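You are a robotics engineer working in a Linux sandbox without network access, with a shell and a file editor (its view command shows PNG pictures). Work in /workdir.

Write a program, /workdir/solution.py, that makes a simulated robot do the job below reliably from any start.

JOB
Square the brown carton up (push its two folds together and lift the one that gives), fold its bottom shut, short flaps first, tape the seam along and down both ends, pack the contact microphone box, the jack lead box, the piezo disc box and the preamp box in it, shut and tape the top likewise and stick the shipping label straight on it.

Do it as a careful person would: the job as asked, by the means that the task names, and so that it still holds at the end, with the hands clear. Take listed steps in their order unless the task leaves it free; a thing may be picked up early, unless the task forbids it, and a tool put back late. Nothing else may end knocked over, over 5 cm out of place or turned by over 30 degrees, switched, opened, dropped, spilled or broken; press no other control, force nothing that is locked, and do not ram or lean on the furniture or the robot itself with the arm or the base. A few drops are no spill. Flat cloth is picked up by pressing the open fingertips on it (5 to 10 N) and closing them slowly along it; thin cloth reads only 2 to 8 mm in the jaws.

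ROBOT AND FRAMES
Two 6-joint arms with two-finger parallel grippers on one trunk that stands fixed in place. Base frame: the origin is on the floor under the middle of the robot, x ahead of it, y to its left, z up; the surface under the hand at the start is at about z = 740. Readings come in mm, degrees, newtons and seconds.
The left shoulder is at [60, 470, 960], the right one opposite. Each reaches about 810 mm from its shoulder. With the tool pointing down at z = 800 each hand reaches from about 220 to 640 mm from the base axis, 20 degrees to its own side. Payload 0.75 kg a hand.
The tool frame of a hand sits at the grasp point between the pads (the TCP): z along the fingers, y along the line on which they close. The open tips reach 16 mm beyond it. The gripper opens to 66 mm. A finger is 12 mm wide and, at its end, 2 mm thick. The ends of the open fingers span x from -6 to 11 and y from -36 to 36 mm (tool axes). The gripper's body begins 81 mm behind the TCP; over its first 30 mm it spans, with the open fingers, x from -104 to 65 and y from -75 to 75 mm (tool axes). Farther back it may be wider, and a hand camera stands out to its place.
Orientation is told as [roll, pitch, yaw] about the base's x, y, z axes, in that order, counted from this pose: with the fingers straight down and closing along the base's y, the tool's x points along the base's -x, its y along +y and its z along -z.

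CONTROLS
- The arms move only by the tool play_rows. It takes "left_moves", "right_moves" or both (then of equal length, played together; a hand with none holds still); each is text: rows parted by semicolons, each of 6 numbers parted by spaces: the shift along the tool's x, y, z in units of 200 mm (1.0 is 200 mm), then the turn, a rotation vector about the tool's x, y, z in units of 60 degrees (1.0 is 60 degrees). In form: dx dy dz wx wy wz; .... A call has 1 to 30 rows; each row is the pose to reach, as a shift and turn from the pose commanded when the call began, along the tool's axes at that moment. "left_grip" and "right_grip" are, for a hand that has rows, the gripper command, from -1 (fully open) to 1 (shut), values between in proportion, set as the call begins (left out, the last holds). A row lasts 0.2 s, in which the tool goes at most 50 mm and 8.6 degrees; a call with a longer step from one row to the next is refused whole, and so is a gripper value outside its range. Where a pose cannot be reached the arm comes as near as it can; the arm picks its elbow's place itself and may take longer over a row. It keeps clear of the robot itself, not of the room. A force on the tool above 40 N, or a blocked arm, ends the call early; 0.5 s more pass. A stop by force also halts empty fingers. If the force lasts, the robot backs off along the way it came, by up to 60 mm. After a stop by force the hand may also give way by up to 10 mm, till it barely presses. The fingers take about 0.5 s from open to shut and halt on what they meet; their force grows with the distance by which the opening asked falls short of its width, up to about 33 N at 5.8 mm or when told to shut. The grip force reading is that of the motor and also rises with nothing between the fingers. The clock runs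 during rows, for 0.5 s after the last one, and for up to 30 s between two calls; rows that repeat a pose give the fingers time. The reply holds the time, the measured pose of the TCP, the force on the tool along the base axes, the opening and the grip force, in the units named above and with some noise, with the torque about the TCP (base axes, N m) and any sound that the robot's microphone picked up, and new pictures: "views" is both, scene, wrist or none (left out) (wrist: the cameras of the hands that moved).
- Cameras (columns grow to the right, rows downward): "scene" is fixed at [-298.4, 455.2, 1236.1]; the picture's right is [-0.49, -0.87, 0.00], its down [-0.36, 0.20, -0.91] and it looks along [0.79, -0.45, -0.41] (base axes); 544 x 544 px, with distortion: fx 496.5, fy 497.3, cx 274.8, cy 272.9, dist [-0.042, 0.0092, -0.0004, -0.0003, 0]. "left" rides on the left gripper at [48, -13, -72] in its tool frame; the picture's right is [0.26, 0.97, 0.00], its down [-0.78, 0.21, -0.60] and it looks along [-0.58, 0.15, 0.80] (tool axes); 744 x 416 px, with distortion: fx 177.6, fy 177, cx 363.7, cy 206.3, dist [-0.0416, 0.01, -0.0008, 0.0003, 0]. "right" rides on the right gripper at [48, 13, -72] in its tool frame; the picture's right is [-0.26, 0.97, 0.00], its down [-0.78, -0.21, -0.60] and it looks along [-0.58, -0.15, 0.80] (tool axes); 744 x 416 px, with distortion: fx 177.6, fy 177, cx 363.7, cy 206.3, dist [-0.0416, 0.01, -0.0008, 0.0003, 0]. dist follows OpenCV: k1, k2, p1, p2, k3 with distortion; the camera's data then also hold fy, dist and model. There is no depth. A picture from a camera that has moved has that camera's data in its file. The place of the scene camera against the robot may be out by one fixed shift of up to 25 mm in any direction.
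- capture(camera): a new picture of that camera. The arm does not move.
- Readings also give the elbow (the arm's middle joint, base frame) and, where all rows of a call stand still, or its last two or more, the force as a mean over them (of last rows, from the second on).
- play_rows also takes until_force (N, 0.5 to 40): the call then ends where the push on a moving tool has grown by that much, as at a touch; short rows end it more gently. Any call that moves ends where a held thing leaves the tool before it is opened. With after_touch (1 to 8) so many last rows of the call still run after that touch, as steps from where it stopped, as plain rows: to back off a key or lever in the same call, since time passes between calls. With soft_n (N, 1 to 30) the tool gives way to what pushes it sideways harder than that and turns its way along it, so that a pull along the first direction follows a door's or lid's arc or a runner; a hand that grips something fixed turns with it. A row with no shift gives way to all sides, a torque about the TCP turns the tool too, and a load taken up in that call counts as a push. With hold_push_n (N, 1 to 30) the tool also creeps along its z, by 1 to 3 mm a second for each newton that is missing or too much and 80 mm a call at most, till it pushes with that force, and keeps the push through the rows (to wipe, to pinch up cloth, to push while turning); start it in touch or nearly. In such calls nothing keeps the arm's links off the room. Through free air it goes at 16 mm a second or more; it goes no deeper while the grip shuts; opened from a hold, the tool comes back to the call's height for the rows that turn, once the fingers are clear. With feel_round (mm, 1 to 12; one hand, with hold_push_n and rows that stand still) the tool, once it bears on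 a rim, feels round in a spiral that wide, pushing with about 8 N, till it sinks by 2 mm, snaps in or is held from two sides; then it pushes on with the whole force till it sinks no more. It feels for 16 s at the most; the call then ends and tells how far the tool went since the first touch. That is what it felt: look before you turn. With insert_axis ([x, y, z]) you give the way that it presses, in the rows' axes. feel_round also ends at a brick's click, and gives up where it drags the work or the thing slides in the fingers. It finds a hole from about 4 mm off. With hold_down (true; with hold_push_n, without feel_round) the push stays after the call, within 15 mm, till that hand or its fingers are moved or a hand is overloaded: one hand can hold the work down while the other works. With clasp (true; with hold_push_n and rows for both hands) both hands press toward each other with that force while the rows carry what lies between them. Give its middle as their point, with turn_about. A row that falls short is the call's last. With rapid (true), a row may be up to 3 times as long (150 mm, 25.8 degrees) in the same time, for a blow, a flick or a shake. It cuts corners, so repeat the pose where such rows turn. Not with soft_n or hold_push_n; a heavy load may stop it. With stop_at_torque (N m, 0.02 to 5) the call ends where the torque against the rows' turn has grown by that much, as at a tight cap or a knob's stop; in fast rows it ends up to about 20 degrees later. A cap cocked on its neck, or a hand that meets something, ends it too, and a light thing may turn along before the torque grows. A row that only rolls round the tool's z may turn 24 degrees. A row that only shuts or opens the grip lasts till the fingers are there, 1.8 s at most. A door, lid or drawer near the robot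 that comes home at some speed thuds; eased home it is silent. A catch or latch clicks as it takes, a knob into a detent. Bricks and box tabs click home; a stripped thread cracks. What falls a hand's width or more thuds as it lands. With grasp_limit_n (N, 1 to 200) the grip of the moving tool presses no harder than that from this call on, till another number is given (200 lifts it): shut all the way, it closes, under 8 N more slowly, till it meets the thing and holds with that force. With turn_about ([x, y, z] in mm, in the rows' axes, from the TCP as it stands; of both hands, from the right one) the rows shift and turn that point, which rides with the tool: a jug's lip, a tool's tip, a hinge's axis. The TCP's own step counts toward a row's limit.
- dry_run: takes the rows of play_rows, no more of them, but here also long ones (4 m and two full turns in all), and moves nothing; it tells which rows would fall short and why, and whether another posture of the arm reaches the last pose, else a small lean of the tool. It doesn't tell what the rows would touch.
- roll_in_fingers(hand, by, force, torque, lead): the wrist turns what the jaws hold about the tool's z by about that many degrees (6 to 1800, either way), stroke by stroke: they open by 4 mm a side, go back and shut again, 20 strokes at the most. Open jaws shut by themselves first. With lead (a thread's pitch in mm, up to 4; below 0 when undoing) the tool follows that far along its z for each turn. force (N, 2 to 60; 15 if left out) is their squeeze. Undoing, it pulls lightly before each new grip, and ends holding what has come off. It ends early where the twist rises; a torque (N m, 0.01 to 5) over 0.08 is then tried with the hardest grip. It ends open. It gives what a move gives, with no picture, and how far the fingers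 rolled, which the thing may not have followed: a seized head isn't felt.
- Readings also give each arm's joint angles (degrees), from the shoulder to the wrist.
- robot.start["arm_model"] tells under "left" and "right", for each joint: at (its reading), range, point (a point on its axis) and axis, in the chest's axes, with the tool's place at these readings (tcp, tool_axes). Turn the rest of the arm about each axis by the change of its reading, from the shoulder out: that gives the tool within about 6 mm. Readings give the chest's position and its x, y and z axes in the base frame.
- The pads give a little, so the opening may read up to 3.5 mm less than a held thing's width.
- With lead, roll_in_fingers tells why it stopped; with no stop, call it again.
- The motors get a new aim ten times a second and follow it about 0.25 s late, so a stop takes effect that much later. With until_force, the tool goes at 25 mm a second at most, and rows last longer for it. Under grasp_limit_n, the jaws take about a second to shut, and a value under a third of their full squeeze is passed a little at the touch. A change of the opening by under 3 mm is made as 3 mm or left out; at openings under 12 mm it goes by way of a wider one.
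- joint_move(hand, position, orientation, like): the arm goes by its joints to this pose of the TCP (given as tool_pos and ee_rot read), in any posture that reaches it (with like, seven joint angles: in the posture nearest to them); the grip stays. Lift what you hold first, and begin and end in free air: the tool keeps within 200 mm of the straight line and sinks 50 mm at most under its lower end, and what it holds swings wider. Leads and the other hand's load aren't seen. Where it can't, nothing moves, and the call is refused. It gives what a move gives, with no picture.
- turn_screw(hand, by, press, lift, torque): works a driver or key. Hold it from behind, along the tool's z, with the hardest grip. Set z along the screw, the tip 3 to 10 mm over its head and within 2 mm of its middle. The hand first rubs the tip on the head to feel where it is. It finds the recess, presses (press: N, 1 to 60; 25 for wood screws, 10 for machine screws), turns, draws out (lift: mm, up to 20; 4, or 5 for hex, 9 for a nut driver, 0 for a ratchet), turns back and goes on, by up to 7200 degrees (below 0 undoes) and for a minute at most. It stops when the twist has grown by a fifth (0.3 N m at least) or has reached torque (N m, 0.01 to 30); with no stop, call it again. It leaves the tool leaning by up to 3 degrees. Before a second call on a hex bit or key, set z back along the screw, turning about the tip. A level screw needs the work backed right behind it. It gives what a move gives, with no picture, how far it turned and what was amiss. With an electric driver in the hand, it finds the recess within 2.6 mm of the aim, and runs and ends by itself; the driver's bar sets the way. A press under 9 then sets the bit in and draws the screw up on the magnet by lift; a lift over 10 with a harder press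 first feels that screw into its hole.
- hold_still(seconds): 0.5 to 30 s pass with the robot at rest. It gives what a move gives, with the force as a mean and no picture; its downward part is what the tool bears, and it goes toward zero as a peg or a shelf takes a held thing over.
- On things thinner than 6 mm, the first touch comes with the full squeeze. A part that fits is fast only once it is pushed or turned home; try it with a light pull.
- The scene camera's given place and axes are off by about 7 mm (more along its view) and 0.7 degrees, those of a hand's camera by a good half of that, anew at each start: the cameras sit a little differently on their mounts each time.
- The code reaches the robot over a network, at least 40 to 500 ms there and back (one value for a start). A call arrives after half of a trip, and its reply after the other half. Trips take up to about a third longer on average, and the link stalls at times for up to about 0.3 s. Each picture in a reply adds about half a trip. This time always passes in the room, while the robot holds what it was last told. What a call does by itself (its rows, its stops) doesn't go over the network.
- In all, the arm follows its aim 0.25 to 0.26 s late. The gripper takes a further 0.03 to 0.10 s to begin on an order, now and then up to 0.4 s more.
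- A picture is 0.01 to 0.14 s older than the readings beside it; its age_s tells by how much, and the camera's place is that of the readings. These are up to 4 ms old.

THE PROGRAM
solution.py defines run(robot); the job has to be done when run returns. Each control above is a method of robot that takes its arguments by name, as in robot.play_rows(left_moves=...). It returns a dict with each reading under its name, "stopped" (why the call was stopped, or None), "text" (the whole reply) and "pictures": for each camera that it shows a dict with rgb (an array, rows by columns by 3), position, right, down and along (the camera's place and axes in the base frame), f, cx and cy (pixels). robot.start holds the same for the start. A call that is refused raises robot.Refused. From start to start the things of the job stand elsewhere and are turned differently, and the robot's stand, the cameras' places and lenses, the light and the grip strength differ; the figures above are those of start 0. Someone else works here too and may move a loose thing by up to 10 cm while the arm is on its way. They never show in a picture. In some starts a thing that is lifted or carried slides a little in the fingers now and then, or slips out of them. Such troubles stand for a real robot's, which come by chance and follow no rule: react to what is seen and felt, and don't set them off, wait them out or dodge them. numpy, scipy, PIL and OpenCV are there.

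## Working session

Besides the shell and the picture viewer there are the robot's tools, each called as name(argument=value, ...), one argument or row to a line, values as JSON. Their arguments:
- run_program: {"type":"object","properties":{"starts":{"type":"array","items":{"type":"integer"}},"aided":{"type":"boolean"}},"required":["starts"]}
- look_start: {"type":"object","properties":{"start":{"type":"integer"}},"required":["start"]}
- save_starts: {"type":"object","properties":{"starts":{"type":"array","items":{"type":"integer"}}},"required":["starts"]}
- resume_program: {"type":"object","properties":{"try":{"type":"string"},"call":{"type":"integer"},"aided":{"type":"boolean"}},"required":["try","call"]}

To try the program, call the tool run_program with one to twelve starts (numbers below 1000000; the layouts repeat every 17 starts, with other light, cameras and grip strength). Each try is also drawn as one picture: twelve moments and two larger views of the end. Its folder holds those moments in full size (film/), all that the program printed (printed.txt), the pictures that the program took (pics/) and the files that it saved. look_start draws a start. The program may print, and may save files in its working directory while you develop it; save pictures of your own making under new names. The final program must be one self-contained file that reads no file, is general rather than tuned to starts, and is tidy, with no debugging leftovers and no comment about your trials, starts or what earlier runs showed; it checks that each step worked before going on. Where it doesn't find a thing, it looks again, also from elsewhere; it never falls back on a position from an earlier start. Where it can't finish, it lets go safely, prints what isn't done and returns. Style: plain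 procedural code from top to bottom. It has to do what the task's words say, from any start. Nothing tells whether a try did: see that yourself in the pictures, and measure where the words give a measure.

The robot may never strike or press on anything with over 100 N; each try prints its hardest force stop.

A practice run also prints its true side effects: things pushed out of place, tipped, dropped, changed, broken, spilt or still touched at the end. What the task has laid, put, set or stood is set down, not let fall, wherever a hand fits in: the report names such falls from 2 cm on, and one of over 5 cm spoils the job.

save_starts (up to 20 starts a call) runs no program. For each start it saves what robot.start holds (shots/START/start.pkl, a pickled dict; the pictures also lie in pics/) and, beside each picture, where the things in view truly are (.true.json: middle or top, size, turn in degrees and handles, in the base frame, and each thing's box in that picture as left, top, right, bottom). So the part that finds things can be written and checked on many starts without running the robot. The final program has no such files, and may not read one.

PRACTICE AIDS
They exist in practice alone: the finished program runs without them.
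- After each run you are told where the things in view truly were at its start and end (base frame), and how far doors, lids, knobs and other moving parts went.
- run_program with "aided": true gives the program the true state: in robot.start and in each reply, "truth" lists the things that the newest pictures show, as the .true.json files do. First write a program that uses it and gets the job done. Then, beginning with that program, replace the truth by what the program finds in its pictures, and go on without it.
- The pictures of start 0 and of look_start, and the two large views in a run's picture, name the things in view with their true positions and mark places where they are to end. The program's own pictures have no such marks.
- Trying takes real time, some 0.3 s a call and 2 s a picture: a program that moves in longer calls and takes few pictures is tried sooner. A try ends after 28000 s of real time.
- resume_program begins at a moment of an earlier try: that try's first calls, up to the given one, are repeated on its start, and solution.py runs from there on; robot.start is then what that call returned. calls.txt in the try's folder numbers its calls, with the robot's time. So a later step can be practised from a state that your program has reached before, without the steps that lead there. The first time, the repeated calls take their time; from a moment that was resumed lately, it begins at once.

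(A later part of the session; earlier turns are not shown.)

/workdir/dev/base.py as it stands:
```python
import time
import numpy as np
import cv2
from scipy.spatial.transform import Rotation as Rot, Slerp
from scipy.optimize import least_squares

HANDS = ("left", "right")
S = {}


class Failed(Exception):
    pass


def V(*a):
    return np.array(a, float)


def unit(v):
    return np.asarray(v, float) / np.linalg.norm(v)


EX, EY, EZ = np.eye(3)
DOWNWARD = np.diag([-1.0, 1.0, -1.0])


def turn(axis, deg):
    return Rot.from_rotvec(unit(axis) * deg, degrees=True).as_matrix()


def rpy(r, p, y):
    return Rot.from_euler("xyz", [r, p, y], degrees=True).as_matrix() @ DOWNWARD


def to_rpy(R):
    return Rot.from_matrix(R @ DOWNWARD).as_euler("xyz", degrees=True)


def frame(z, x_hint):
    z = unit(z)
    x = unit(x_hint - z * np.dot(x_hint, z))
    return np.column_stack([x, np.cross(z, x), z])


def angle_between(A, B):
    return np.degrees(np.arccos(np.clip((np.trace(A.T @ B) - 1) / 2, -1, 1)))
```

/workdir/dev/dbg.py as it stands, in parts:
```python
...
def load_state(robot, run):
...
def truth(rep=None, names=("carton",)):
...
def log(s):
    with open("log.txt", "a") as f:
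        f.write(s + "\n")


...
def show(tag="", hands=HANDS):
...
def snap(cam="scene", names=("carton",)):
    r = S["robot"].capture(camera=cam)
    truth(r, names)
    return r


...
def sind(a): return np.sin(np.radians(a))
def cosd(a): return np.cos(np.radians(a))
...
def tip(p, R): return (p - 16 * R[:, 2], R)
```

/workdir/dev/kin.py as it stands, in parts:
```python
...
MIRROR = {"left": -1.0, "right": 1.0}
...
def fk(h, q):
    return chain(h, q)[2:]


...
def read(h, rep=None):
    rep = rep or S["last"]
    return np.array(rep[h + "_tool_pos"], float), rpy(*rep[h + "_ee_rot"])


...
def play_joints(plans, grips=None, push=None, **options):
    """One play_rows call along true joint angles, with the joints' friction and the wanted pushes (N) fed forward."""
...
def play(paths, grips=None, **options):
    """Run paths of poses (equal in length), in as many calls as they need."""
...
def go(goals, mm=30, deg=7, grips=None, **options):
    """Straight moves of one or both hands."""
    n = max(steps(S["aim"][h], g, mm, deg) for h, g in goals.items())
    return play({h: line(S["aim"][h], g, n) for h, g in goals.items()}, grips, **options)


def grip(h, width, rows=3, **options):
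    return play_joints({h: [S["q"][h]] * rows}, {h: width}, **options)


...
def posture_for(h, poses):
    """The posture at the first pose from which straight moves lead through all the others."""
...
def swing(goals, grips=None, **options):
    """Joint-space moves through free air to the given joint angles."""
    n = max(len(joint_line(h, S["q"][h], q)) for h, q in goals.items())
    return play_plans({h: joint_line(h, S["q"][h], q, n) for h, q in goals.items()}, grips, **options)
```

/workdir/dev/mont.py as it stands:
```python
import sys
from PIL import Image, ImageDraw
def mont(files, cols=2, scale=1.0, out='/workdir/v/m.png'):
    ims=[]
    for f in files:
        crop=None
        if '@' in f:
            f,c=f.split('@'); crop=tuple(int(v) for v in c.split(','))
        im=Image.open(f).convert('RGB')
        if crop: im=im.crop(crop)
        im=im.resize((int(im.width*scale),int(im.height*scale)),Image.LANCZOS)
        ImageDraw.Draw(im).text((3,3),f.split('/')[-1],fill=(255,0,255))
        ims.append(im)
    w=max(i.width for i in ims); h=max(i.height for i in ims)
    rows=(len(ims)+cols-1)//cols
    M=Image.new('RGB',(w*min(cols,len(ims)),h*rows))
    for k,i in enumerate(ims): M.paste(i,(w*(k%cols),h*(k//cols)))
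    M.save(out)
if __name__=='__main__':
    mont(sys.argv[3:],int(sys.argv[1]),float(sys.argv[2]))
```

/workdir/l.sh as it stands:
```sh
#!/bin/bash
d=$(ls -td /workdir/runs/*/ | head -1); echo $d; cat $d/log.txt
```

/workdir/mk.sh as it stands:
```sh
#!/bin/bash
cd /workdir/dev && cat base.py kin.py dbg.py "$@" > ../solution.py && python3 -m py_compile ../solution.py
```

resume_program(
  try="022_start2",
  call=19,
  aided=true,
)

```text
start 2: the program ran to its end; ended at 53 s after 10 calls; force stops 0; side effects: none; picture: runs/024_start2/film.png
truly, at the start (base frame, mm): contact microphone box middle [626.0, 345.0, 767.0], turned 122.0 degrees; brown carton inside top [432.0, 85.0, 818.0], turned -90.0 degrees; jack lead box middle [378.0, 418.0, 765.0], turned 158.0 degrees; piezo disc box middle [503.0, 290.0, 763.0], turned -22.0 degrees; preamp box middle [370.0, 242.0, 762.0], turned 78.0 degrees; shipping label middle [504.0, -426.0, 815.0], turned -98.0 degrees; brown carton back bottom flap middle [388.0, -65.0, 751.0], turned to 0.0 degrees (shut 90.0, open 0.0); brown carton front bottom flap middle [388.0, 85.0, 742.0], turned to 0.0 degrees (shut 90.0, open 0.0); brown carton left bottom flap middle [392.0, 115.0, 748.0], turned to 0.0 degrees (shut 90.0, open 0.0); order board middle [503.0, 354.0, 744.0], turned -93.0 degrees; brown carton back wall middle [475.0, -65.0, 751.0], turned to 178.0 degrees (shut 90.0, open 0.0); brown carton left wall middle [475.0, 115.0, 748.0], turned to 2.0 degrees (shut 90.0, open 0.0); brown carton left top flap middle [557.0, 115.0, 748.0], turned to 0.0 degrees (shut 90.0, open 0.0); brown carton back top flap middle [561.0, -65.0, 751.0], turned to 0.0 degrees (shut 90.0,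 open 0.0); brown carton front top flap middle [561.0, 85.0, 742.0], turned to 0.0 degrees (shut 90.0, open 0.0); red tape gun middle [498.0, -258.0, 769.0], turned 6.0 degrees
truly, at the end (base frame, mm): brown carton middle [383.0, 55.0, 864.0], turned -91.0 degrees; contact microphone box middle [626.0, 345.0, 767.0], turned 122.0 degrees; brown carton inside top [459.0, 54.0, 906.0], turned -91.0 degrees; jack lead box middle [378.0, 418.0, 765.0], turned 158.0 degrees; piezo disc box middle [503.0, 290.0, 763.0], turned -22.0 degrees; preamp box middle [365.0, 241.0, 762.0], turned 78.0 degrees; shipping label middle [504.0, -426.0, 815.0], turned -98.0 degrees; brown carton back bottom flap middle [438.0, -86.0, 950.0], turned to 1.3 degrees (shut 90.0, open 0.0); brown carton right bottom flap middle [407.0, -121.0, 946.0], turned to 0.0 degrees (shut 90.0, open 0.0); brown carton left wall middle [414.0, 90.0, 864.0], turned to 21.3 degrees (shut 90.0, open 0.0); brown carton left bottom flap middle [414.0, 90.0, 946.0], turned to -0.0 degrees (shut 90.0, open 0.0); brown carton front bottom flap middle [383.0, 55.0, 950.0], turned to 0.4 degrees (shut 90.0, open 0.0); brown carton left top flap middle [415.0, 90.0, 782.0], turned to -1.3 degrees (shut 90.0, open 0.0); brown carton back wall middle [439.0, -86.0, 864.0], turned to 158.7 degrees (shut 90.0, open 0.0); brown carton right wall middle [407.0, -121.0, 864.0], turned to 21.3 degrees (shut 90.0, open 0.0); brown carton front top flap middle [383.0, 55.0, 778.0], turned to 1.4 degrees (shut 90.0, open 0.0)
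truly, parts that move: brown carton back bottom flap turns from 90 (shut) to 0 (open) degrees: 0 at the start, -9.5 to 1.3 on the way, 1.3 at the end; brown carton front bottom flap turns from 90 (shut) to 0 (open) degrees: 0 at the start, 0 to 0.4 on the way, 0.4 at the end; brown carton left bottom flap turns from 90 (shut) to 0 (open) degrees: 0 at the start, 0 to 0 on the way, -0 at the end; brown carton back wall turns from 90 (shut) to 0 (open) degrees: 178 at the start, 157.7 to 178 on the way, 158.7 at the end; brown carton left wall turns from 90 (shut) to 0 (open) degrees: 2 at the start, 2 to 22.3 on the way, 21.3 at the end; brown carton left top flap turns from 90 (shut) to 0 (open) degrees: 0 at the start, -1.3 to 0 on the way, -1.3 at the end; brown carton back top flap turns from 90 (shut) to 0 (open) degrees: 0 at the start, -0.6 to 0 on the way, -0.6 at the end; brown carton front top flap turns from 90 (shut) to 0 (open) degrees: 0 at the start, 0 to 1.7 on the way, 1.4 at the end
state /workdir/runs/022_start2/state_00030.7.pkl time 30.8
```

```bash
cd /workdir; ./l.sh
```

```text
/workdir/runs/024_start2/
q [  69.   32.  122. -139.   48.   87.] now [ 34.  28.  88.   0.  64. -56.]
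swung t=36.8  | l [444,200,891] off [2,0,-4] F [1,-2,-4] w 50.2 | r [328,-37,921] off [-1,-1,-4] F [2,8,-5] w 59.7
near t=38.4  | l [444,200,891] off [2,0,-4] F [1,-1,-3] w 50.2 | r [329,-34,829] off [0,2,2] F [-1,-5,4] w 59.7
in t=40.5  | l [444,200,892] off [2,0,-3] F [2,-2,-3] w 50.2 | r [365,-6,810] off [-1,1,0] F [-2,-5,4] w 59.7
   truth: Kb=0 Kt=0 Kw=160 brown carton [479, 65, 742] yaw -91.0 tilt 0 fb=0 ft=0 lb=0 lt=0 lw=20 rb=0
shut t=42.2  | l [444,201,892] off [2,1,-3] F [0,0,-4] w 50.2 | r [366,-6,809] off [0,1,0] F [-3,-4,2] w 2.7
   truth: Kb=-10 Kt=-1 Kw=178 brown carton [481, 71, 766] yaw -92.0 tilt 12 fb=0 lb=0 lt=-1 lw=2 rb=0 rw=2
45 t=45.5  | l [444,201,893] off [2,1,-2] F [0,0,-3] w 50.2 | r [428,-8,970] off [0,-1,-2] F [-6,-7,0] w 2.4
   truth: Kb=-3 Kw=163 brown carton [459, 62, 844] yaw -92.0 tilt 55 fb=0 ft=2 lb=0 lt=-1 lw=17 rb=0 rw=17
90 t=48.3  | l [445,200,894] off [3,0,-1] F [0,0,-3] w 50.2 | r [438,-8,995] off [0,-1,-2] F [-10,-8,-2] w 2.4
   truth: Kb=-2 Kw=158 brown carton [381, 56, 875] yaw -90.0 tilt 89 fb=0 ft=1 lb=0 lt=-1 lw=22 rb=0 rw=22
down t=50.0  | l [445,200,894] off [3,0,-1] F [0,-1,-3] w 50.2 | r [443,-10,983] off [5,-3,3] F [2,1,5] w 2.4
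   truth: Kb=1 Kw=159 brown carton [386, 58, 867] yaw -91.0 tilt 92 fb=0 ft=1 lb=0 lt=-1 lw=21 rb=0 rw=21
open t=51.5  | l [445,200,895] off [3,0,0] F [1,-1,-2] w 50.2 | r [439,-8,979] off [1,-1,-1] F [0,0,4] w 40.5
   truth: Kb=1 Kw=159 brown carton [383, 55, 864] yaw -91.0 tilt 90 fb=0 ft=1 lb=-0 lt=-1 lw=21 rb=0 rw=21
off t=53.1  | l [445,200,895] off [3,0,0] F [3,-2,-2] w 50.2 | r [440,-50,1032] off [2,-2,-7] F [1,2,-4] w 40.5
   truth: Kb=1 Kw=159 brown carton [383, 55, 864] yaw -91.0 tilt 90 fb=0 ft=1 lb=-0 lt=-1 lw=21 rb=0 rw=21
```

```bash
cd /workdir; tail -2 runs/024_start2/calls.txt; cat >> dev/dbg.py <<'EOF'
def heading(a): return V(cosd(a), sind(a), 0)
EOF
cat > dev/e13.py <<'EOF'
def run(robot):
    load_state(robot, "024_start2")
    def at(cx, cy, phi, th, z, bend=0):
        out = {}
        for h, s in (("left", 1), ("right", -1)):
            n = s * heading(phi + th - 90)
            up = EZ * cosd(bend) + n * sind(bend)
            out[h] = (V(cx, cy, 908 + z) + s * 103 * heading(phi) + 1.5 * n + 68 * up, frame(-up, heading(phi + th)))
        return out
    k0 = (410.5, -15.5, 89, 21.3)
    go({h: (S["aim"][h][0] + V(0, -MIRROR[h] * 30, 1060 - S["aim"][h][0][2]), S["aim"][h][1]) for h in HANDS}, grips={"left": 26, "right": 26})
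    swing({h: posture_for(h, [at(*k0, 40)[h], at(*k0, 0)[h], at(400, 0, 90, 80, 8)[h], at(400, 0, 100, 135, 8)[h]]) for h in HANDS}); show("swung")
    go(at(*k0, 28), mm=8, views="both"); show("above"); truth()
    go(at(*k0, 0), mm=6); show("in")
    play_joints({h: [S["q"][h]] * 3 for h in HANDS}, {"left": 0, "right": 0}, views="scene"); show("shut"); truth()
    keys = np.array([(*k0, 0), (*k0, 10), (400, -10, 90, 60, 10), (400, -10, 90, 95, 10), (400, -10, 95, 135, 10), (400, -10, 100, 90, 10), (400, -10, 100, 90, -2)])
    for k in range(1, len(keys)):
        ps = [at(*(keys[k - 1] + (keys[k] - keys[k - 1]) * t)) for t in np.linspace(0, 1, 11)[1:]]
        play({h: [p[h] for p in ps] for h in HANDS}, views="scene"); show("k%d" % k); truth()
    play_joints({h: [S["q"][h]] * 3 for h in HANDS}, {"left": 40, "right": 40})
    go(at(*keys[-1][:4], 45), mm=10, views="both"); show("off"); truth()
EOF
./mk.sh e13.py
```

```text
28 51.5 s play_rows
29 53.1 s play_rows
```

resume_program(
  try="024_start2",
  call=29,
  aided=true,
)

```text
start 2: the program ran to its end; ended at 85 s after 14 calls; force stops 0; side effects: none; picture: runs/025_start2/film.png
truly, at the start (base frame, mm): contact microphone box middle [626.0, 345.0, 767.0], turned 122.0 degrees; brown carton inside top [432.0, 85.0, 818.0], turned -90.0 degrees; jack lead box middle [378.0, 418.0, 765.0], turned 158.0 degrees; piezo disc box middle [503.0, 290.0, 763.0], turned -22.0 degrees; preamp box middle [370.0, 242.0, 762.0], turned 78.0 degrees; shipping label middle [504.0, -426.0, 815.0], turned -98.0 degrees; brown carton back bottom flap middle [388.0, -65.0, 751.0], turned to 0.0 degrees (shut 90.0, open 0.0); brown carton front bottom flap middle [388.0, 85.0, 742.0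], turned to 0.0 degrees (shut 90.0, open 0.0); brown carton left bottom flap middle [392.0, 115.0, 748.0], turned to 0.0 degrees (shut 90.0, open 0.0); order board middle [503.0, 354.0, 744.0], turned -93.0 degrees; brown carton back wall middle [475.0, -65.0, 751.0], turned to 178.0 degrees (shut 90.0, open 0.0); brown carton left wall middle [475.0, 115.0, 748.0], turned to 2.0 degrees (shut 90.0, open 0.0); brown carton left top flap middle [557.0, 115.0, 748.0], turned to 0.0 degrees (shut 90.0, open 0.0); brown carton back top flap middle [561.0, -65.0, 751.0], turned to 0.0 degrees (shut 90.0, open 0.0); brown carton front top flap middle [561.0, 85.0, 742.0], turned to 0.0 degrees (shut 90.0, open 0.0); red tape gun middle [498.0, -258.0, 769.0], turned 6.0 degrees
truly, at the end (base frame, mm): brown carton middle [326.0, -20.0, 864.0], turned -78.0 degrees; contact microphone box middle [626.0, 345.0, 767.0], turned 122.0 degrees; brown carton inside top [401.0, -3.0, 906.0], turned -78.0 degrees; jack lead box middle [378.0, 418.0, 765.0], turned 158.0 degrees; piezo disc box middle [503.0, 290.0, 763.0], turned -22.0 degrees; preamp box middle [365.0, 241.0, 762.0], turned 78.0 degrees; shipping label middle [504.0, -426.0, 815.0], turned -98.0 degrees; brown carton left bottom flap middle [380.0, 96.0, 946.0], turned to 0.3 degrees (shut 90.0, open 0.0); brown carton right bottom flap middle [425.0, -112.0, 946.0], turned to 0.2 degrees (shut 90.0, open 0.0); brown carton front bottom flap middle [326.0, -20.0, 950.0], turned to -0.2 degrees (shut 90.0, open 0.0); brown carton back bottom flap middle [478.0, 3.0, 950.0], turned to -0.1 degrees (shut 90.0, open 0.0); brown carton left wall middle [380.0, 96.0, 864.0], turned to 86.1 degrees (shut 90.0, open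 0.0); brown carton right wall middle [425.0, -112.0, 864.0], turned to 86.1 degrees (shut 90.0, open 0.0); brown carton back wall middle [478.0, 3.0, 864.0], turned to 93.9 degrees (shut 90.0, open 0.0); brown carton left top flap middle [380.0, 97.0, 782.0], turned to -1.2 degrees (shut 90.0, open 0.0); brown carton right top flap middle [425.0, -112.0, 782.0], turned to 1.0 degrees (shut 90.0, open 0.0)
truly, parts that move: brown carton back bottom flap turns from 90 (shut) to 0 (open) degrees: 0 at the start, -9.5 to 1.3 on the way, -0.1 at the end; brown carton front bottom flap turns from 90 (shut) to 0 (open) degrees: 0 at the start, -0.2 to 0.4 on the way, -0.2 at the end; brown carton left bottom flap turns from 90 (shut) to 0 (open) degrees: 0 at the start, -0.8 to 2 on the way, 0.3 at the end; brown carton back wall turns from 90 (shut) to 0 (open) degrees: 178 at the start, 49.3 to 178 on the way, 93.9 at the end; brown carton left wall turns from 90 (shut) to 0 (open) degrees: 2 at the start, 2 to 130.7 on the way, 86.1 at the end; brown carton left top flap turns from 90 (shut) to 0 (open) degrees: 0 at the start, -1.3 to 0 on the way, -1.2 at the end; brown carton back top flap turns from 90 (shut) to 0 (open) degrees: 0 at the start, -0.6 to 0 on the way, -0.5 at the end; brown carton front top flap turns from 90 (shut) to 0 (open) degrees: 0 at the start, 0 to 1.7 on the way, 1.4 at the end
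state /workdir/runs/024_start2/state_00053.1.pkl time 53.1
```

```bash
cd /workdir; ./l.sh
```

```text
/workdir/runs/025_start2/
swung t=61.4  | l [414,87,1014] off [0,-1,-2] F [-9,10,-6] w 26.2 | r [407,-120,1015] off [-1,-1,-1] F [-7,-8,-4] w 26.5
above t=62.6  | l [415,87,995] off [1,-1,-9] F [13,-12,3] w 26.2 | r [407,-119,1001] off [0,0,-3] F [5,5,3] w 26.5
   truth: Kb=1 Kw=159 brown carton [383, 55, 864] yaw -91.0 tilt 90 fb=0 lb=-0 lt=-1 lw=21 rb=0 rt=1 rw=21
in t=64.3  | l [415,87,970] off [1,-1,-6] F [10,-12,3] w 25.9 | r [407,-119,975] off [0,0,-1] F [1,1,3] w 26.2
shut t=65.7  | l [415,88,969] off [1,-1,-7] F [10,-11,3] w 2.4 | r [407,-120,974] off [-1,-1,-2] F [1,2,4] w 2.4
   truth: Kb=-0 Kw=159 brown carton [383, 55, 864] yaw -90.0 tilt 90 fb=-0 lb=-0 lt=-1 lw=21 rb=0 rt=1 rw=21
k1 t=68.4  | l [414,88,982] off [1,0,-4] F [-5,6,-5] w 2.4 | r [407,-119,987] off [0,0,1] F [-6,-7,-4] w 2.4
   truth: Kb=-0 Kw=160 brown carton [384, 56, 877] yaw -90.0 tilt 89 fb=-0 lb=-1 lt=-1 lw=20 rb=1 rt=1 rw=20
k2 t=71.1  | l [400,92,976] off [-1,-2,-10] F [10,-12,2] w 2.4 | r [403,-116,979] off [4,-2,-7] F [7,6,-1] w 2.4
   truth: Kb=-0 Kw=124 brown carton [337, 29, 871] yaw -87.0 tilt 90 fb=-0 lb=-0 lt=-1 lw=56 rb=1 rt=1 rw=56
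k3 t=73.7  | l [397,92,976] off [-3,-2,-10] F [3,-4,-2] w 2.4 | r [404,-118,983] off [4,-3,-3] F [-4,-4,-4] w 2.4
   truth: Kb=-0 Kw=90 brown carton [325, -15, 872] yaw -86.0 tilt 90 fb=-0 lb=1 lt=-1 lw=90 rb=-0 rt=1 rw=90
k4 t=76.4  | l [390,91,977] off [0,-3,-9] F [9,-10,1] w 2.4 | r [415,-117,985] off [5,-4,-1] F [-8,-8,-4] w 2.4
   truth: Kb=-0 Kw=49 brown carton [353, -67, 874] yaw -82.0 tilt 89 fb=-0 lb=2 lt=-1 lw=131 rb=-1 rt=1 rw=131
k5 t=79.2  | l [383,93,978] off [1,0,-8] F [9,-12,2] w 2.4 | r [419,-114,985] off [1,-1,-1] F [-3,-4,1] w 2.4
   truth: Kb=-0 Kw=92 brown carton [326, -22, 874] yaw -78.0 tilt 90 fb=-0 lb=1 lt=-1 lw=88 rb=-1 rt=1 rw=88
k6 t=81.8  | l [383,93,969] off [1,0,-5] F [5,-5,3] w 2.4 | r [419,-114,973] off [1,-1,-1] F [7,6,12] w 2.4
   truth: Kb=-0 Kw=92 brown carton [326, -21, 864] yaw -78.0 tilt 90 fb=-0 lb=0 lt=-1 lw=88 rb=0 rt=1 rw=88
off t=84.9  | l [382,93,1016] off [0,0,-5] F [-6,7,-4] w 40.2 | r [419,-115,1020] off [1,-2,-1] F [-9,-9,-4] w 40.2
   truth: Kb=-0 Kw=94 brown carton [326, -20, 864] yaw -78.0 tilt 90 fb=-0 lb=0 lt=-1 lw=86 rb=0 rt=1 rw=86
```

```bash
cd /workdir
cat runs/025_start2/calls.txt | tail -5
cat > dev/e14.py <<'EOF'
def run(robot):
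    load_state(robot, "025_start2")
    def at(cx, cy, phi, th, z, bend=0):
        out = {}
        for h, s in (("left", 1), ("right", -1)):
            n = s * heading(phi + th - 90)
            out[h] = (V(cx, cy, 976 + z) + s * 103 * heading(phi) + 1.5 * n, frame(-EZ, heading(phi + th)))
        return out
    keys = np.array([(400, -10, 100, 90, -2), (400, -10, 100, 90, 10), (400, -10, 100, 139, 10), (400, -10, 100, 90, 10), (400, -10, 100, 90, 0)])
    for k in range(1, len(keys)):
        ps = [at(*(keys[k - 1] + (keys[k] - keys[k - 1]) * t)) for t in np.linspace(0, 1, 11 if k in (2, 3) else 3)[1:]]
        play({h: [p[h] for p in ps] for h in HANDS}); show("k%d" % k)
    grip("right", 40)
    go({"right": at(400, -10, 100, 90, 50)["right"]}, mm=15, views="scene"); truth(); show("off")
    c, e = V(402, -9, 908), heading(101)
    def fold(w, a, r, pitch, off=4):
        f, n = EZ * cosd(a) - w * sind(a), w * cosd(a) + EZ * sind(a)
        R = frame(-w * cosd(pitch) - EZ * sind(pitch), w)
        return tip(c + 105 * w + r * f + off * n, R)
    w = -e
    go({"right": (S["aim"]["right"][0] + 70 * w, S["aim"]["right"][1])}, grips={"right": 0})
    swing({"right": posture_for("right", [fold(w, 0, 55, 40, 30), fold(w, 135, 40, 65)])}); show("out")
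    def arc(keys):
        keys = np.array(keys, float)
        ps = [fold(w, *(keys[k - 1] + (keys[k] - keys[k - 1]) * t)) for k in range(1, len(keys)) for t in np.linspace(0, 1, 6)[1:]]
        play({"right": ps}, views="scene"); show("arc %s" % keys[-1]); truth()
    arc([(0, 55, 40, 30), (0, 55, 40, 4), (30, 55, 40, 4)])
    arc([(30, 55, 40, 4), (60, 52, 45, 4), (90, 50, 52, 4)])
    arc([(90, 50, 52, 4), (30, 50, 52, 4)])
    arc([(30, 50, 52, 4), (90, 50, 52, 4), (135, 42, 65, 4)])
    arc([(135, 42, 65, 4), (80, 42, 65, 10)])
    robot.hold_still(seconds=10); snap()
EOF
./mk.sh e14.py
```

```text
39 76.4 s play_rows
40 79.2 s play_rows
41 81.8 s play_rows
42 83.3 s play_rows
43 84.9 s play_rows
```

resume_program(
  try="025_start2",
  call=41,
  aided=true,
)

```text
start 2: the program ran to its end; ended at 120 s after 15 calls; force stops 0; side effects: pk carton left bottom is still touched; picture: runs/026_start2/film.png
truly, at the start (base frame, mm): contact microphone box middle [626.0, 345.0, 767.0], turned 122.0 degrees; brown carton inside top [432.0, 85.0, 818.0], turned -90.0 degrees; jack lead box middle [378.0, 418.0, 765.0], turned 158.0 degrees; piezo disc box middle [503.0, 290.0, 763.0], turned -22.0 degrees; preamp box middle [370.0, 242.0, 762.0], turned 78.0 degrees; shipping label middle [504.0, -426.0, 815.0], turned -98.0 degrees; brown carton back bottom flap middle [388.0, -65.0, 751.0], turned to 0.0 degrees (shut 90.0, open 0.0); brown carton front bottom flap middle [388.0, 85.0, 742.0], turned to 0.0 degrees (shut 90.0, open 0.0); brown carton left bottom flap middle [392.0, 115.0, 748.0], turned to 0.0 degrees (shut 90.0, open 0.0); order board middle [503.0, 354.0, 744.0], turned -93.0 degrees; brown carton back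 wall middle [475.0, -65.0, 751.0], turned to 178.0 degrees (shut 90.0, open 0.0); brown carton left wall middle [475.0, 115.0, 748.0], turned to 2.0 degrees (shut 90.0, open 0.0); brown carton left top flap middle [557.0, 115.0, 748.0], turned to 0.0 degrees (shut 90.0, open 0.0); brown carton back top flap middle [561.0, -65.0, 751.0], turned to 0.0 degrees (shut 90.0, open 0.0); brown carton front top flap middle [561.0, 85.0, 742.0], turned to 0.0 degrees (shut 90.0, open 0.0); red tape gun middle [498.0, -258.0, 769.0], turned 6.0 degrees
truly, at the end (base frame, mm): brown carton middle [377.0, 5.0, 865.0], turned -48.0 degrees; contact microphone box middle [626.0, 345.0, 767.0], turned 122.0 degrees; brown carton inside top [434.0, 56.0, 907.0], turned -48.0 degrees; jack lead box middle [378.0, 418.0, 765.0], turned 158.0 degrees; piezo disc box middle [503.0, 290.0, 763.0], turned -22.0 degrees; preamp box middle [365.0, 241.0, 762.0], turned 78.0 degrees; shipping label middle [504.0, -426.0, 815.0], turned -98.0 degrees; brown carton left bottom flap middle [381.0, 98.0, 948.0], turned to 0.2 degrees (shut 90.0, open 0.0); brown carton front bottom flap middle [377.0, 4.0, 951.0], turned to 0.4 degrees (shut 90.0, open 0.0); brown carton right bottom flap middle [523.0, -60.0, 946.0], turned to 1.4 degrees (shut 90.0, open 0.0); brown carton left wall middle [381.0, 99.0, 866.0], turned to 57.7 degrees (shut 90.0, open 0.0); brown carton right wall middle [523.0, -60.0, 864.0], turned to 57.7 degrees (shut 90.0, open 0.0); brown carton back bottom flap middle [528.0, 33.0, 951.0], turned to -1.1 degrees (shut 90.0, open 0.0); brown carton back wall middle [527.0, 34.0, 865.0], turned to 122.3 degrees (shut 90.0, open 0.0); brown carton front top flap middle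 [376.0, 5.0, 778.0], turned to -0.8 degrees (shut 90.0, open 0.0); brown carton right top flap middle [523.0, -59.0, 782.0], turned to 0.8 degrees (shut 90.0, open 0.0)
truly, parts that move: brown carton back bottom flap turns from 90 (shut) to 0 (open) degrees: 0 at the start, -1.1 to 1.3 on the way, -1.1 at the end; brown carton front bottom flap turns from 90 (shut) to 0 (open) degrees: 0 at the start, -1.2 to 0.4 on the way, 0.4 at the end; brown carton left bottom flap turns from 90 (shut) to 0 (open) degrees: 0 at the start, -1.4 to 2 on the way, 0.2 at the end; brown carton back wall turns from 90 (shut) to 0 (open) degrees: 178 at the start, 45 to 178 on the way, 122.3 at the end; brown carton left wall turns from 90 (shut) to 0 (open) degrees: 2 at the start, 2 to 135 on the way, 57.7 at the end; brown carton left top flap turns from 90 (shut) to 0 (open) degrees: 0 at the start, -1.3 to 0 on the way, -1.2 at the end; brown carton back top flap turns from 90 (shut) to 0 (open) degrees: 0 at the start, -0.5 to 0 on the way, -0.5 at the end; brown carton front top flap turns from 90 (shut) to 0 (open) degrees: 0 at the start, -0.9 to 1.4 on the way, -0.8 at the end
state /workdir/runs/025_start2/state_00081.8.pkl time 81.8
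```

```bash
cd /workdir; ./l.sh
```

```text
/workdir/runs/026_start2/
k1 t=82.9  | l [381,92,980] off [-1,-1,-6] F [0,0,-5] w 2.4 | r [419,-114,983] off [1,-1,-3] F [-6,-6,-4] w 2.4
k2 t=85.5  | l [378,90,981] off [-3,-2,-5] F [-1,0,-4] w 2.4 | r [422,-116,985] off [3,-4,-1] F [-8,-6,-3] w 2.4
k3 t=88.2  | l [382,92,982] off [0,-1,-4] F [-3,2,-5] w 2.4 | r [419,-115,980] off [1,-2,-6] F [8,7,0] w 2.4
k4 t=89.2  | l [383,93,975] off [1,0,-1] F [3,-4,4] w 2.4 | r [420,-114,974] off [1,-1,-2] F [10,10,6] w 2.4
   truth: Kb=-0 Kw=92 brown carton [327, -20, 866] yaw -78.0 tilt 90 fb=-0 ft=1 lb=-1 lt=-1 lw=88 rb=1 rw=88
off t=92.0  | l [384,93,974] off [2,0,-2] F [2,-3,2] w 2.4 | r [419,-114,1025] off [1,-1,-1] F [-9,-9,-5] w 40.2
out t=97.8  | l [383,94,973] off [2,1,-3] F [1,-2,2] w 2.4 | r [430,-154,969] off [0,0,-5] F [10,3,-1] w 0.0
arc [30. 55. 40.  4.] t=100.4  | l [384,94,972] off [2,1,-4] F [0,0,2] w 2.4 | r [422,-104,969] off [2,-4,1] F [-7,-5,2] w 0.0
   truth: Kb=-0 Kw=114 brown carton [364, -4, 865] yaw -57.0 tilt 90 fb=-0 lb=-0 lt=-1 lw=66 rb=4 rt=1 rw=66
arc [90. 50. 52.  4.] t=103.0  | l [384,95,971] off [2,2,-5] F [-1,3,1] w 2.4 | r [432,-88,927] off [18,-16,2] F [-3,-8,1] w 0.0
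   truth: Kb=-1 Kw=121 brown carton [370, 6, 865] yaw -52.0 tilt 90 fb=-1 ft=-1 lb=2 lw=59 rb=2 rt=1 rw=59
arc [30. 50. 52.  4.] t=104.7  | l [383,95,971] off [1,2,-5] F [-1,2,-1] w 2.4 | r [419,-102,960] off [-1,-2,-6] F [10,6,-2] w 0.0
   truth: Kb=-1 Kw=121 brown carton [374, 4, 865] yaw -49.0 tilt 90 fb=-1 lb=0 lt=-1 lw=59 rb=1 rt=1 rw=59
arc [135.  42.  65.   4.] t=107.4  | l [384,95,971] off [2,2,-5] F [0,0,1] w 2.4 | r [416,-87,896] off [-1,0,0] F [-7,-5,-1] w 0.0
   truth: Kb=-1 Kw=122 brown carton [376, 5, 865] yaw -48.0 tilt 90 fb=0 ft=-1 lb=0 lw=58 rb=1 rt=1 rw=58
arc [80. 42. 65. 10.] t=109.0  | l [384,95,971] off [2,2,-5] F [0,0,0] w 2.4 | r [415,-80,934] off [-1,0,-5] F [2,1,-5] w 0.0
   truth: Kb=-1 Kw=122 brown carton [377, 5, 865] yaw -48.0 tilt 90 fb=0 ft=-1 lb=0 lw=58 rb=1 rt=1 rw=58
   truth: Kb=-1 Kw=122 brown carton [377, 5, 865] yaw -48.0 tilt 90 fb=0 ft=-1 lb=0 lw=58 rb=1 rt=1 rw=58
```

```bash
cd /workdir; python3 dev/mont.py 4 1.3 $(for f in $(ls runs/026_start2/film/*.png | head -8); do echo $f@130,90,430,360; done)
```

```text
(no output)
```

View /workdir/v/m.png

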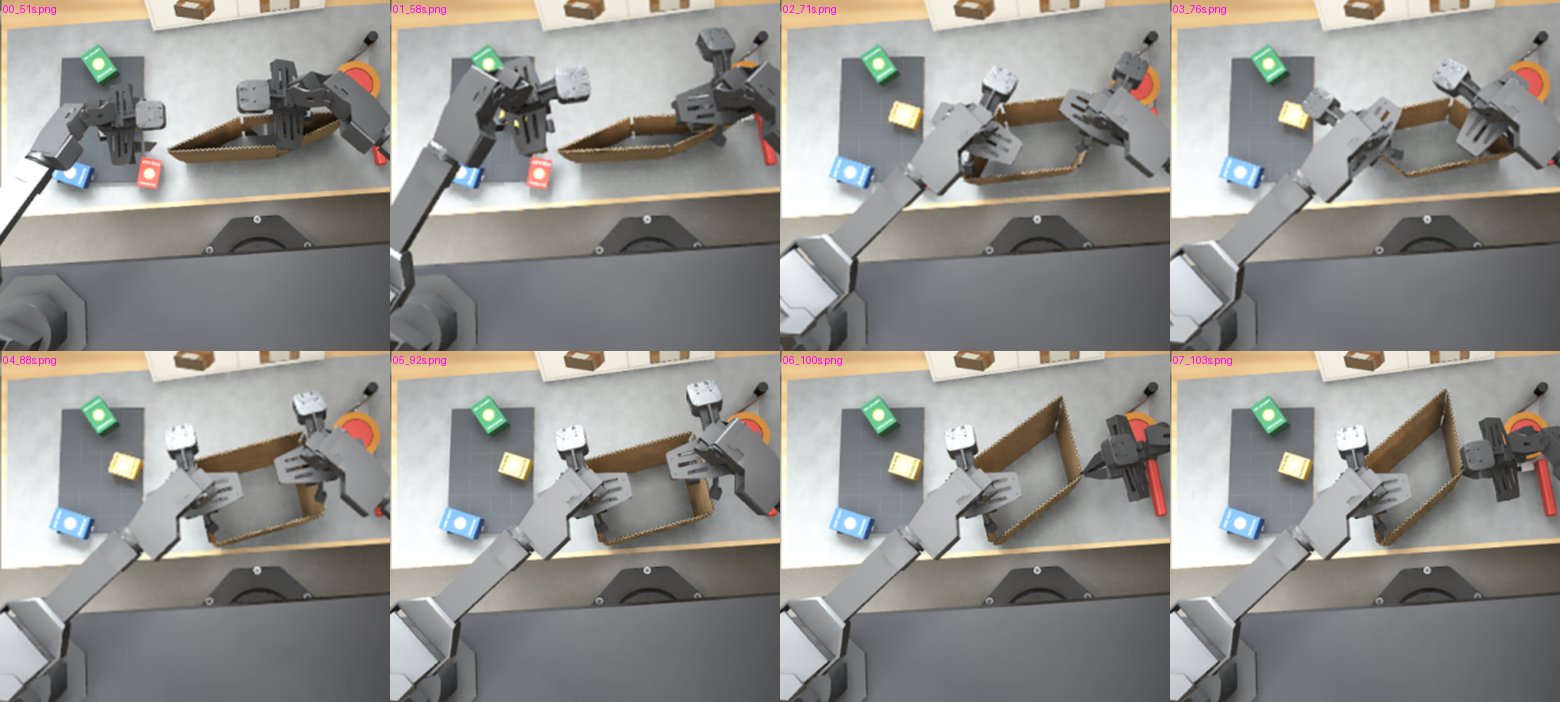

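```bash
cd /workdir; cat > dev/a10.py <<'EOF'
exec(open('dev/base.py').read()+open('dev/kin.py').read())
import json,sys
for l in open('runs/026_start2/servo.jsonl'):
    d=json.loads(l)
    if d['h']=='right' and 92<d['t']<101:
        print(d['t'],d['n'],np.round(d['q0']),np.round(d['q1']))
        for t in np.linspace(0,1,6):
            p,R=fk('right',np.array(d['q0'])*(1-t)+np.array(d['q1'])*t); print('   ',np.round(p+16*R[:,2]),np.round(p+R@V(-104,0,-81)))
EOF
python3 dev/a10.py
```

```text
93.3 3 [45. 32. 50.  0. 98. 35.] [38. 23. 65.  0. 92. 28.]
    [ 418. -113. 1010.] [ 521.  -95. 1107.]
    [ 422. -126. 1011.] [ 525. -108. 1108.]
    [ 426. -140. 1011.] [ 528. -122. 1108.]
    [ 428. -154. 1011.] [ 531. -136. 1108.]
    [ 430. -168. 1011.] [ 533. -150. 1108.]
    [ 432. -182. 1010.] [ 534. -164. 1107.]
97.8 19 [38. 23. 65.  0. 92. 28.] [  23.   20.   94.   55.   66. -102.]
    [ 432. -182. 1010.] [ 534. -164. 1107.]
    [ 421. -170.  988.] [ 519. -129. 1083.]
    [ 413. -158.  975.] [ 496. -109. 1079.]
    [ 411. -148.  967.] [ 471. -107. 1089.]
    [ 416. -142.  964.] [ 449. -122. 1101.]
    [ 428. -142.  963.] [ 429. -149. 1105.]
100.4 10 [  23.   20.   94.   55.   66. -102.] [ 29.  23.  91.  56.  62. -97.]
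    [ 428. -142.  963.] [ 429. -149. 1105.]
    [ 426. -131.  962.] [ 428. -138. 1104.]
    [ 425. -120.  961.] [ 426. -128. 1103.]
    [ 422. -110.  960.] [ 424. -117. 1102.]
    [420. -99. 959.] [ 422. -106. 1101.]
    [417. -88. 958.] [ 419.  -96. 1100.]
```

```bash
cd /workdir; grep -n "" runs/026_start2/calls.txt | sed -n 42,52p
cat > dev/e15.py <<'EOF'
def run(robot):
    load_state(robot, "026_start2")
    c, e = V(402, -9, 908), heading(101)
    def fold(w, a, r, pitch, off=4):
        f, n = EZ * cosd(a) - w * sind(a), w * cosd(a) + EZ * sind(a)
        R = frame(-w * cosd(pitch) - EZ * sind(pitch), w)
        return tip(c + 105 * w + r * f + off * n, R)
    w = -e
    snap()
    for off in (12, 6, 2, -2, -6, -10, -14, -20):
        go({"right": fold(w, 0, 66, 40, off)}, mm=3, views="scene"); show("off %d" % off, ["right"]); truth()
    go({"right": fold(w, 0, 66, 40, 20)}, mm=3, views="scene"); show("back", ["right"]); truth()
EOF
./mk.sh e15.py
```

```text
42:42 82.9 s play_rows
43:43 85.5 s play_rows
44:44 88.2 s play_rows
45:45 89.2 s play_rows
46:46 90.6 s play_rows
47:47 92.0 s play_rows
48:48 93.3 s play_rows
49:49 97.8 s play_rows
50:50 100.4 s play_rows
51:51 103.0 s play_rows
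52:52 104.7 s play_rows
```

resume_program(
  try="026_start2",
  call=49,
  aided=true,
)

```text
start 2: the program ran to its end; ended at 112 s after 10 calls; force stops 0; side effects: pk carton left bottom is still touched; picture: runs/027_start2/film.png
truly, at the start (base frame, mm): contact microphone box middle [626.0, 345.0, 767.0], turned 122.0 degrees; brown carton inside top [432.0, 85.0, 818.0], turned -90.0 degrees; jack lead box middle [378.0, 418.0, 765.0], turned 158.0 degrees; piezo disc box middle [503.0, 290.0, 763.0], turned -22.0 degrees; preamp box middle [370.0, 242.0, 762.0], turned 78.0 degrees; shipping label middle [504.0, -426.0, 815.0], turned -98.0 degrees; brown carton back bottom flap middle [388.0, -65.0, 751.0], turned to 0.0 degrees (shut 90.0, open 0.0); brown carton front bottom flap middle [388.0, 85.0, 742.0], turned to 0.0 degrees (shut 90.0, open 0.0); brown carton left bottom flap middle [392.0, 115.0, 748.0], turned to 0.0 degrees (shut 90.0, open 0.0); order board middle [503.0, 354.0, 744.0], turned -93.0 degrees; brown carton back wall middle [475.0, -65.0, 751.0], turned to 178.0 degrees (shut 90.0, open 0.0); brown carton left wall middle [475.0, 115.0, 748.0], turned to 2.0 degrees (shut 90.0, open 0.0); brown carton left top flap middle [557.0, 115.0, 748.0], turned to 0.0 degrees (shut 90.0, open 0.0); brown carton back top flap middle [561.0, -65.0, 751.0], turned to 0.0 degrees (shut 90.0, open 0.0); brown carton front top flap middle [561.0, 85.0, 742.0], turned to 0.0 degrees (shut 90.0, open 0.0); red tape gun middle [498.0, -258.0, 769.0], turned 6.0 degrees
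truly, at the end (base frame, mm): brown carton middle [363.0, -5.0, 865.0], turned -57.0 degrees; contact microphone box middle [626.0, 345.0, 767.0], turned 122.0 degrees; brown carton inside top [427.0, 36.0, 907.0], turned -57.0 degrees; jack lead box middle [378.0, 418.0, 765.0], turned 158.0 degrees; piezo disc box middle [503.0, 290.0, 763.0], turned -22.0 degrees; preamp box middle [365.0, 241.0, 762.0], turned 78.0 degrees; shipping label middle [504.0, -426.0, 815.0], turned -98.0 degrees; brown carton left bottom flap middle [381.0, 98.0, 948.0], turned to -0.1 degrees (shut 90.0, open 0.0); brown carton right bottom flap middle [496.0, -82.0, 946.0], turned to 1.5 degrees (shut 90.0, open 0.0); brown carton front bottom flap middle [363.0, -6.0, 951.0], turned to -0.2 degrees (shut 90.0, open 0.0); brown carton left wall middle [381.0, 98.0, 866.0], turned to 66.8 degrees (shut 90.0, open 0.0); brown carton right wall middle [496.0, -82.0, 864.0], turned to 66.8 degrees (shut 90.0, open 0.0); brown carton back bottom flap middle [514.0, 21.0, 951.0], turned to -0.1 degrees (shut 90.0, open 0.0); brown carton back wall middle [514.0, 22.0, 865.0], turned to 113.2 degrees (shut 90.0, open 0.0); brown carton left top flap middle [381.0, 100.0, 784.0], turned to -1.2 degrees (shut 90.0, open 0.0); brown carton right top flap middle [495.0, -80.0, 782.0], turned to 1.0 degrees (shut 90.0, open 0.0)
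truly, parts that move: brown carton back bottom flap turns from 90 (shut) to 0 (open) degrees: 0 at the start, -0.1 to 0 on the way, -0.1 at the end; brown carton front bottom flap turns from 90 (shut) to 0 (open) degrees: 0 at the start, -0.2 to 0 on the way, -0.2 at the end; brown carton left bottom flap turns from 90 (shut) to 0 (open) degrees: 0 at the start, -1.4 to 0.4 on the way, -0.1 at the end; brown carton back wall turns from 90 (shut) to 0 (open) degrees: 178 at the start, 45 to 178 on the way, 113.2 at the end; brown carton left wall turns from 90 (shut) to 0 (open) degrees: 2 at the start, 2 to 135 on the way, 66.8 at the end; brown carton left top flap turns from 90 (shut) to 0 (open) degrees: 0 at the start, -1.2 to 0 on the way, -1.2 at the end; brown carton back top flap turns from 90 (shut) to 0 (open) degrees: 0 at the start, 0 to 0 on the way, 0 at the end; brown carton front top flap turns from 90 (shut) to 0 (open) degrees: 0 at the start, 0 to 0.7 on the way, 0.7 at the end
state /workdir/runs/026_start2/state_00097.8.pkl time 97.8
```

```bash
cd /workdir; ./l.sh
```

```text
/workdir/runs/027_start2/
   truth: Kb=-0 Kw=92 brown carton [327, -20, 866] yaw -78.0 tilt 90 fb=-0 lb=-1 lt=-1 lw=88 rb=1 rt=1 rw=88
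off 12 t=100.1  | r [426,-137,980] off [0,-1,-4] F [2,0,-5] w 0.0
   truth: Kb=-0 Kw=92 brown carton [327, -20, 865] yaw -78.0 tilt 90 fb=-0 lb=-0 lt=-1 lw=88 rb=1 rt=1 rw=88
off 6 t=101.4  | r [426,-132,982] off [0,-2,-2] F [-4,-3,0] w 0.0
   truth: Kb=-0 Kw=92 brown carton [327, -20, 865] yaw -78.0 tilt 90 fb=-0 lb=-0 lt=-1 lw=88 rb=1 rt=1 rw=88
off 2 t=102.5  | r [426,-130,982] off [1,-3,-3] F [-6,-4,0] w 0.0
   truth: Kb=-0 Kw=92 brown carton [327, -20, 865] yaw -78.0 tilt 90 fb=-0 lb=-0 lt=-1 lw=88 rb=1 rt=1 rw=88
off -2 t=103.5  | r [426,-126,983] off [2,-4,-2] F [-6,-5,0] w 0.0
   truth: Kb=-0 Kw=94 brown carton [330, -19, 865] yaw -77.0 tilt 90 fb=-0 lb=-0 lt=-1 lw=86 rb=4 rt=1 rw=86
off -6 t=104.6  | r [425,-121,983] off [1,-3,-1] F [-7,-5,0] w 0.0
   truth: Kb=-0 Kw=103 brown carton [346, -14, 865] yaw -68.0 tilt 90 fb=-0 lb=-0 lt=-1 lw=77 rb=4 rt=1 rw=77
off -10 t=105.6  | r [424,-118,982] off [2,-3,-3] F [-6,-5,0] w 0.0
   truth: Kb=-0 Kw=107 brown carton [352, -11, 865] yaw -64.0 tilt 90 fb=-0 lb=-0 lt=-1 lw=73 rb=4 rt=1 rw=73
off -14 t=106.8  | r [423,-113,983] off [1,-3,-1] F [-7,-6,0] w 0.0
   truth: Kb=-0 Kw=110 brown carton [358, -8, 865] yaw -60.0 tilt 90 fb=-0 lb=-0 lt=-1 lw=70 rb=4 rt=1 rw=70
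off -20 t=108.1  | r [422,-107,983] off [2,-3,-2] F [-7,-6,-1] w 0.0
   truth: Kb=-0 Kw=113 brown carton [363, -5, 865] yaw -57.0 tilt 90 fb=-0 lb=-0 lt=-1 lw=67 rb=2 rt=1 rw=67
back t=111.5  | r [427,-145,980] off [-1,-2,-4] F [9,4,-2] w 0.0
   truth: Kb=-0 Kw=113 brown carton [363, -5, 865] yaw -57.0 tilt 90 fb=-0 lb=-0 lt=-1 lw=67 rb=2 rt=1 rw=67
```

```bash
cd /workdir; cat > dev/e16.py <<'EOF'
def run(robot):
    load_state(robot, "026_start2")
    def at(al, ar, z=0, phi=100):
        out = {}
        for h, s, a in (("left", 1, al), ("right", -1, ar)):
            w = s * heading(phi)
            up = EZ * cosd(a) - w * sind(a)
            out[h] = (V(400, -10, 908 + z) + 104.5 * w + 68 * up, frame(-up, heading(phi + 90)))
        return out
    last = (0, 0)
    for a in ((-10, -10), (-20, -20), (-40, -40), (-20, 10), (-30, 25), (-40, 45)):
        ps = [at(*(np.array(last) + (np.array(a) - last) * t)) for t in np.linspace(0, 1, 9)[1:]]
        last = a
        play({h: [p[h] for p in ps] for h in HANDS}, views="scene"); show("a %s" % (a,)); truth()
        log("   M %s %s" % (S["last"]["left_wrist_torque"], S["last"]["right_wrist_torque"]))
    grip("right", 60, views="scene"); truth()
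    p, R = S["aim"]["right"]
    go({"right": (p - 50 * R[:, 2] + V(0, 0, 20), R)}, mm=8, views="scene"); show("off"); truth()
    grip("left", 60, views="scene"); truth()
    p, R = S["aim"]["left"]
    go({"left": (p - 50 * R[:, 2] + V(0, 0, 20), R)}, mm=8, views="scene"); show("off"); truth()
    robot.hold_still(seconds=10); snap()
EOF
./mk.sh e16.py
```

```text
(no output)
```

resume_program(
  try="026_start2",
  call=45,
  aided=true,
)

```text
start 2: the program crashed; ended at 99 s after 4 calls; force stops 0; side effects: pk carton left bottom is still touched; pk carton right bottom is still touched; picture: runs/028_start2/film.png
truly, at the start (base frame, mm): contact microphone box middle [626.0, 345.0, 767.0], turned 122.0 degrees; brown carton inside top [432.0, 85.0, 818.0], turned -90.0 degrees; jack lead box middle [378.0, 418.0, 765.0], turned 158.0 degrees; piezo disc box middle [503.0, 290.0, 763.0], turned -22.0 degrees; preamp box middle [370.0, 242.0, 762.0], turned 78.0 degrees; shipping label middle [504.0, -426.0, 815.0], turned -98.0 degrees; brown carton back bottom flap middle [388.0, -65.0, 751.0], turned to 0.0 degrees (shut 90.0, open 0.0); brown carton front bottom flap middle [388.0, 85.0, 742.0], turned to 0.0 degrees (shut 90.0, open 0.0); brown carton left bottom flap middle [392.0, 115.0, 748.0], turned to 0.0 degrees (shut 90.0, open 0.0); order board middle [503.0, 354.0, 744.0], turned -93.0 degrees; brown carton back wall middle [475.0, -65.0, 751.0], turned to 178.0 degrees (shut 90.0, open 0.0); brown carton left wall middle [475.0, 115.0, 748.0], turned to 2.0 degrees (shut 90.0, open 0.0); brown carton left top flap middle [557.0, 115.0, 748.0], turned to 0.0 degrees (shut 90.0, open 0.0); brown carton back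 top flap middle [561.0, -65.0, 751.0], turned to 0.0 degrees (shut 90.0, open 0.0); brown carton front top flap middle [561.0, 85.0, 742.0], turned to 0.0 degrees (shut 90.0, open 0.0); red tape gun middle [498.0, -258.0, 769.0], turned 6.0 degrees
truly, at the end (base frame, mm): brown carton middle [325.0, -18.0, 866.0], turned -78.0 degrees; contact microphone box middle [626.0, 345.0, 767.0], turned 122.0 degrees; brown carton inside top [400.0, -3.0, 908.0], turned -78.0 degrees; jack lead box middle [378.0, 418.0, 765.0], turned 158.0 degrees; piezo disc box middle [503.0, 290.0, 763.0], turned -22.0 degrees; preamp box middle [365.0, 241.0, 762.0], turned 78.0 degrees; shipping label middle [504.0, -426.0, 815.0], turned -98.0 degrees; brown carton left bottom flap middle [376.0, 112.0, 946.0], turned to -18.9 degrees (shut 90.0, open 0.0); brown carton right bottom flap middle [421.0, -104.0, 948.0], turned to 8.8 degrees (shut 90.0, open 0.0); brown carton left wall middle [379.0, 100.0, 866.0], turned to 88.3 degrees (shut 90.0, open 0.0); brown carton right wall middle [422.0, -110.0, 866.0], turned to 88.3 degrees (shut 90.0, open 0.0); brown carton back bottom flap middle [476.0, 9.0, 953.0], turned to -0.1 degrees (shut 90.0, open 0.0); brown carton front bottom flap middle [324.0, -18.0, 952.0], turned to -0.2 degrees (shut 90.0, open 0.0); brown carton back wall middle [476.0, 8.0, 866.0], turned to 91.7 degrees (shut 90.0, open 0.0); brown carton left top flap middle [379.0, 100.0, 783.0], turned to -1.2 degrees (shut 90.0, open 0.0); brown carton right top flap middle [422.0, -109.0, 784.0], turned to 1.0 degrees (shut 90.0, open 0.0)
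truly, parts that move: brown carton back bottom flap turns from 90 (shut) to 0 (open) degrees: 0 at the start, -0.1 to 0 on the way, -0.1 at the end; brown carton front bottom flap turns from 90 (shut) to 0 (open) degrees: 0 at the start, -0.2 to 0 on the way, -0.2 at the end; brown carton left bottom flap turns from 90 (shut) to 0 (open) degrees: 0 at the start, -38.1 to 0.4 on the way, -18.9 at the end; brown carton back wall turns from 90 (shut) to 0 (open) degrees: 178 at the start, 45 to 178 on the way, 91.7 at the end; brown carton left wall turns from 90 (shut) to 0 (open) degrees: 2 at the start, 2 to 135 on the way, 88.3 at the end; brown carton left top flap turns from 90 (shut) to 0 (open) degrees: 0 at the start, -1.2 to 0 on the way, -1.2 at the end; brown carton back top flap turns from 90 (shut) to 0 (open) degrees: 0 at the start, 0 to 0 on the way, 0 at the end; brown carton front top flap turns from 90 (shut) to 0 (open) degrees: 0 at the start, 0 to 0 on the way, 0 at the end
state /workdir/runs/026_start2/state_00089.2.pkl time 89.2
Traceback (most recent call last):
  File "solution.py", line 379, in run
    play({h: [p[h] for p in ps] for h in HANDS}, views="scene"); show("a %s" % (a,)); truth()
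    ~~~~^^^^^^^^^^^^^^^^^^^^^^^^^^^^^^^^^^^^^^^^^^^^^^^^^^^^^^^
  File "solution.py", line 197, in play
    raise Failed("the %s arm cannot reach %s" % (h, np.round(paths[h][-1][0])))
<run_path>.Failed: the right arm cannot reach [413. -85. 970.]
```

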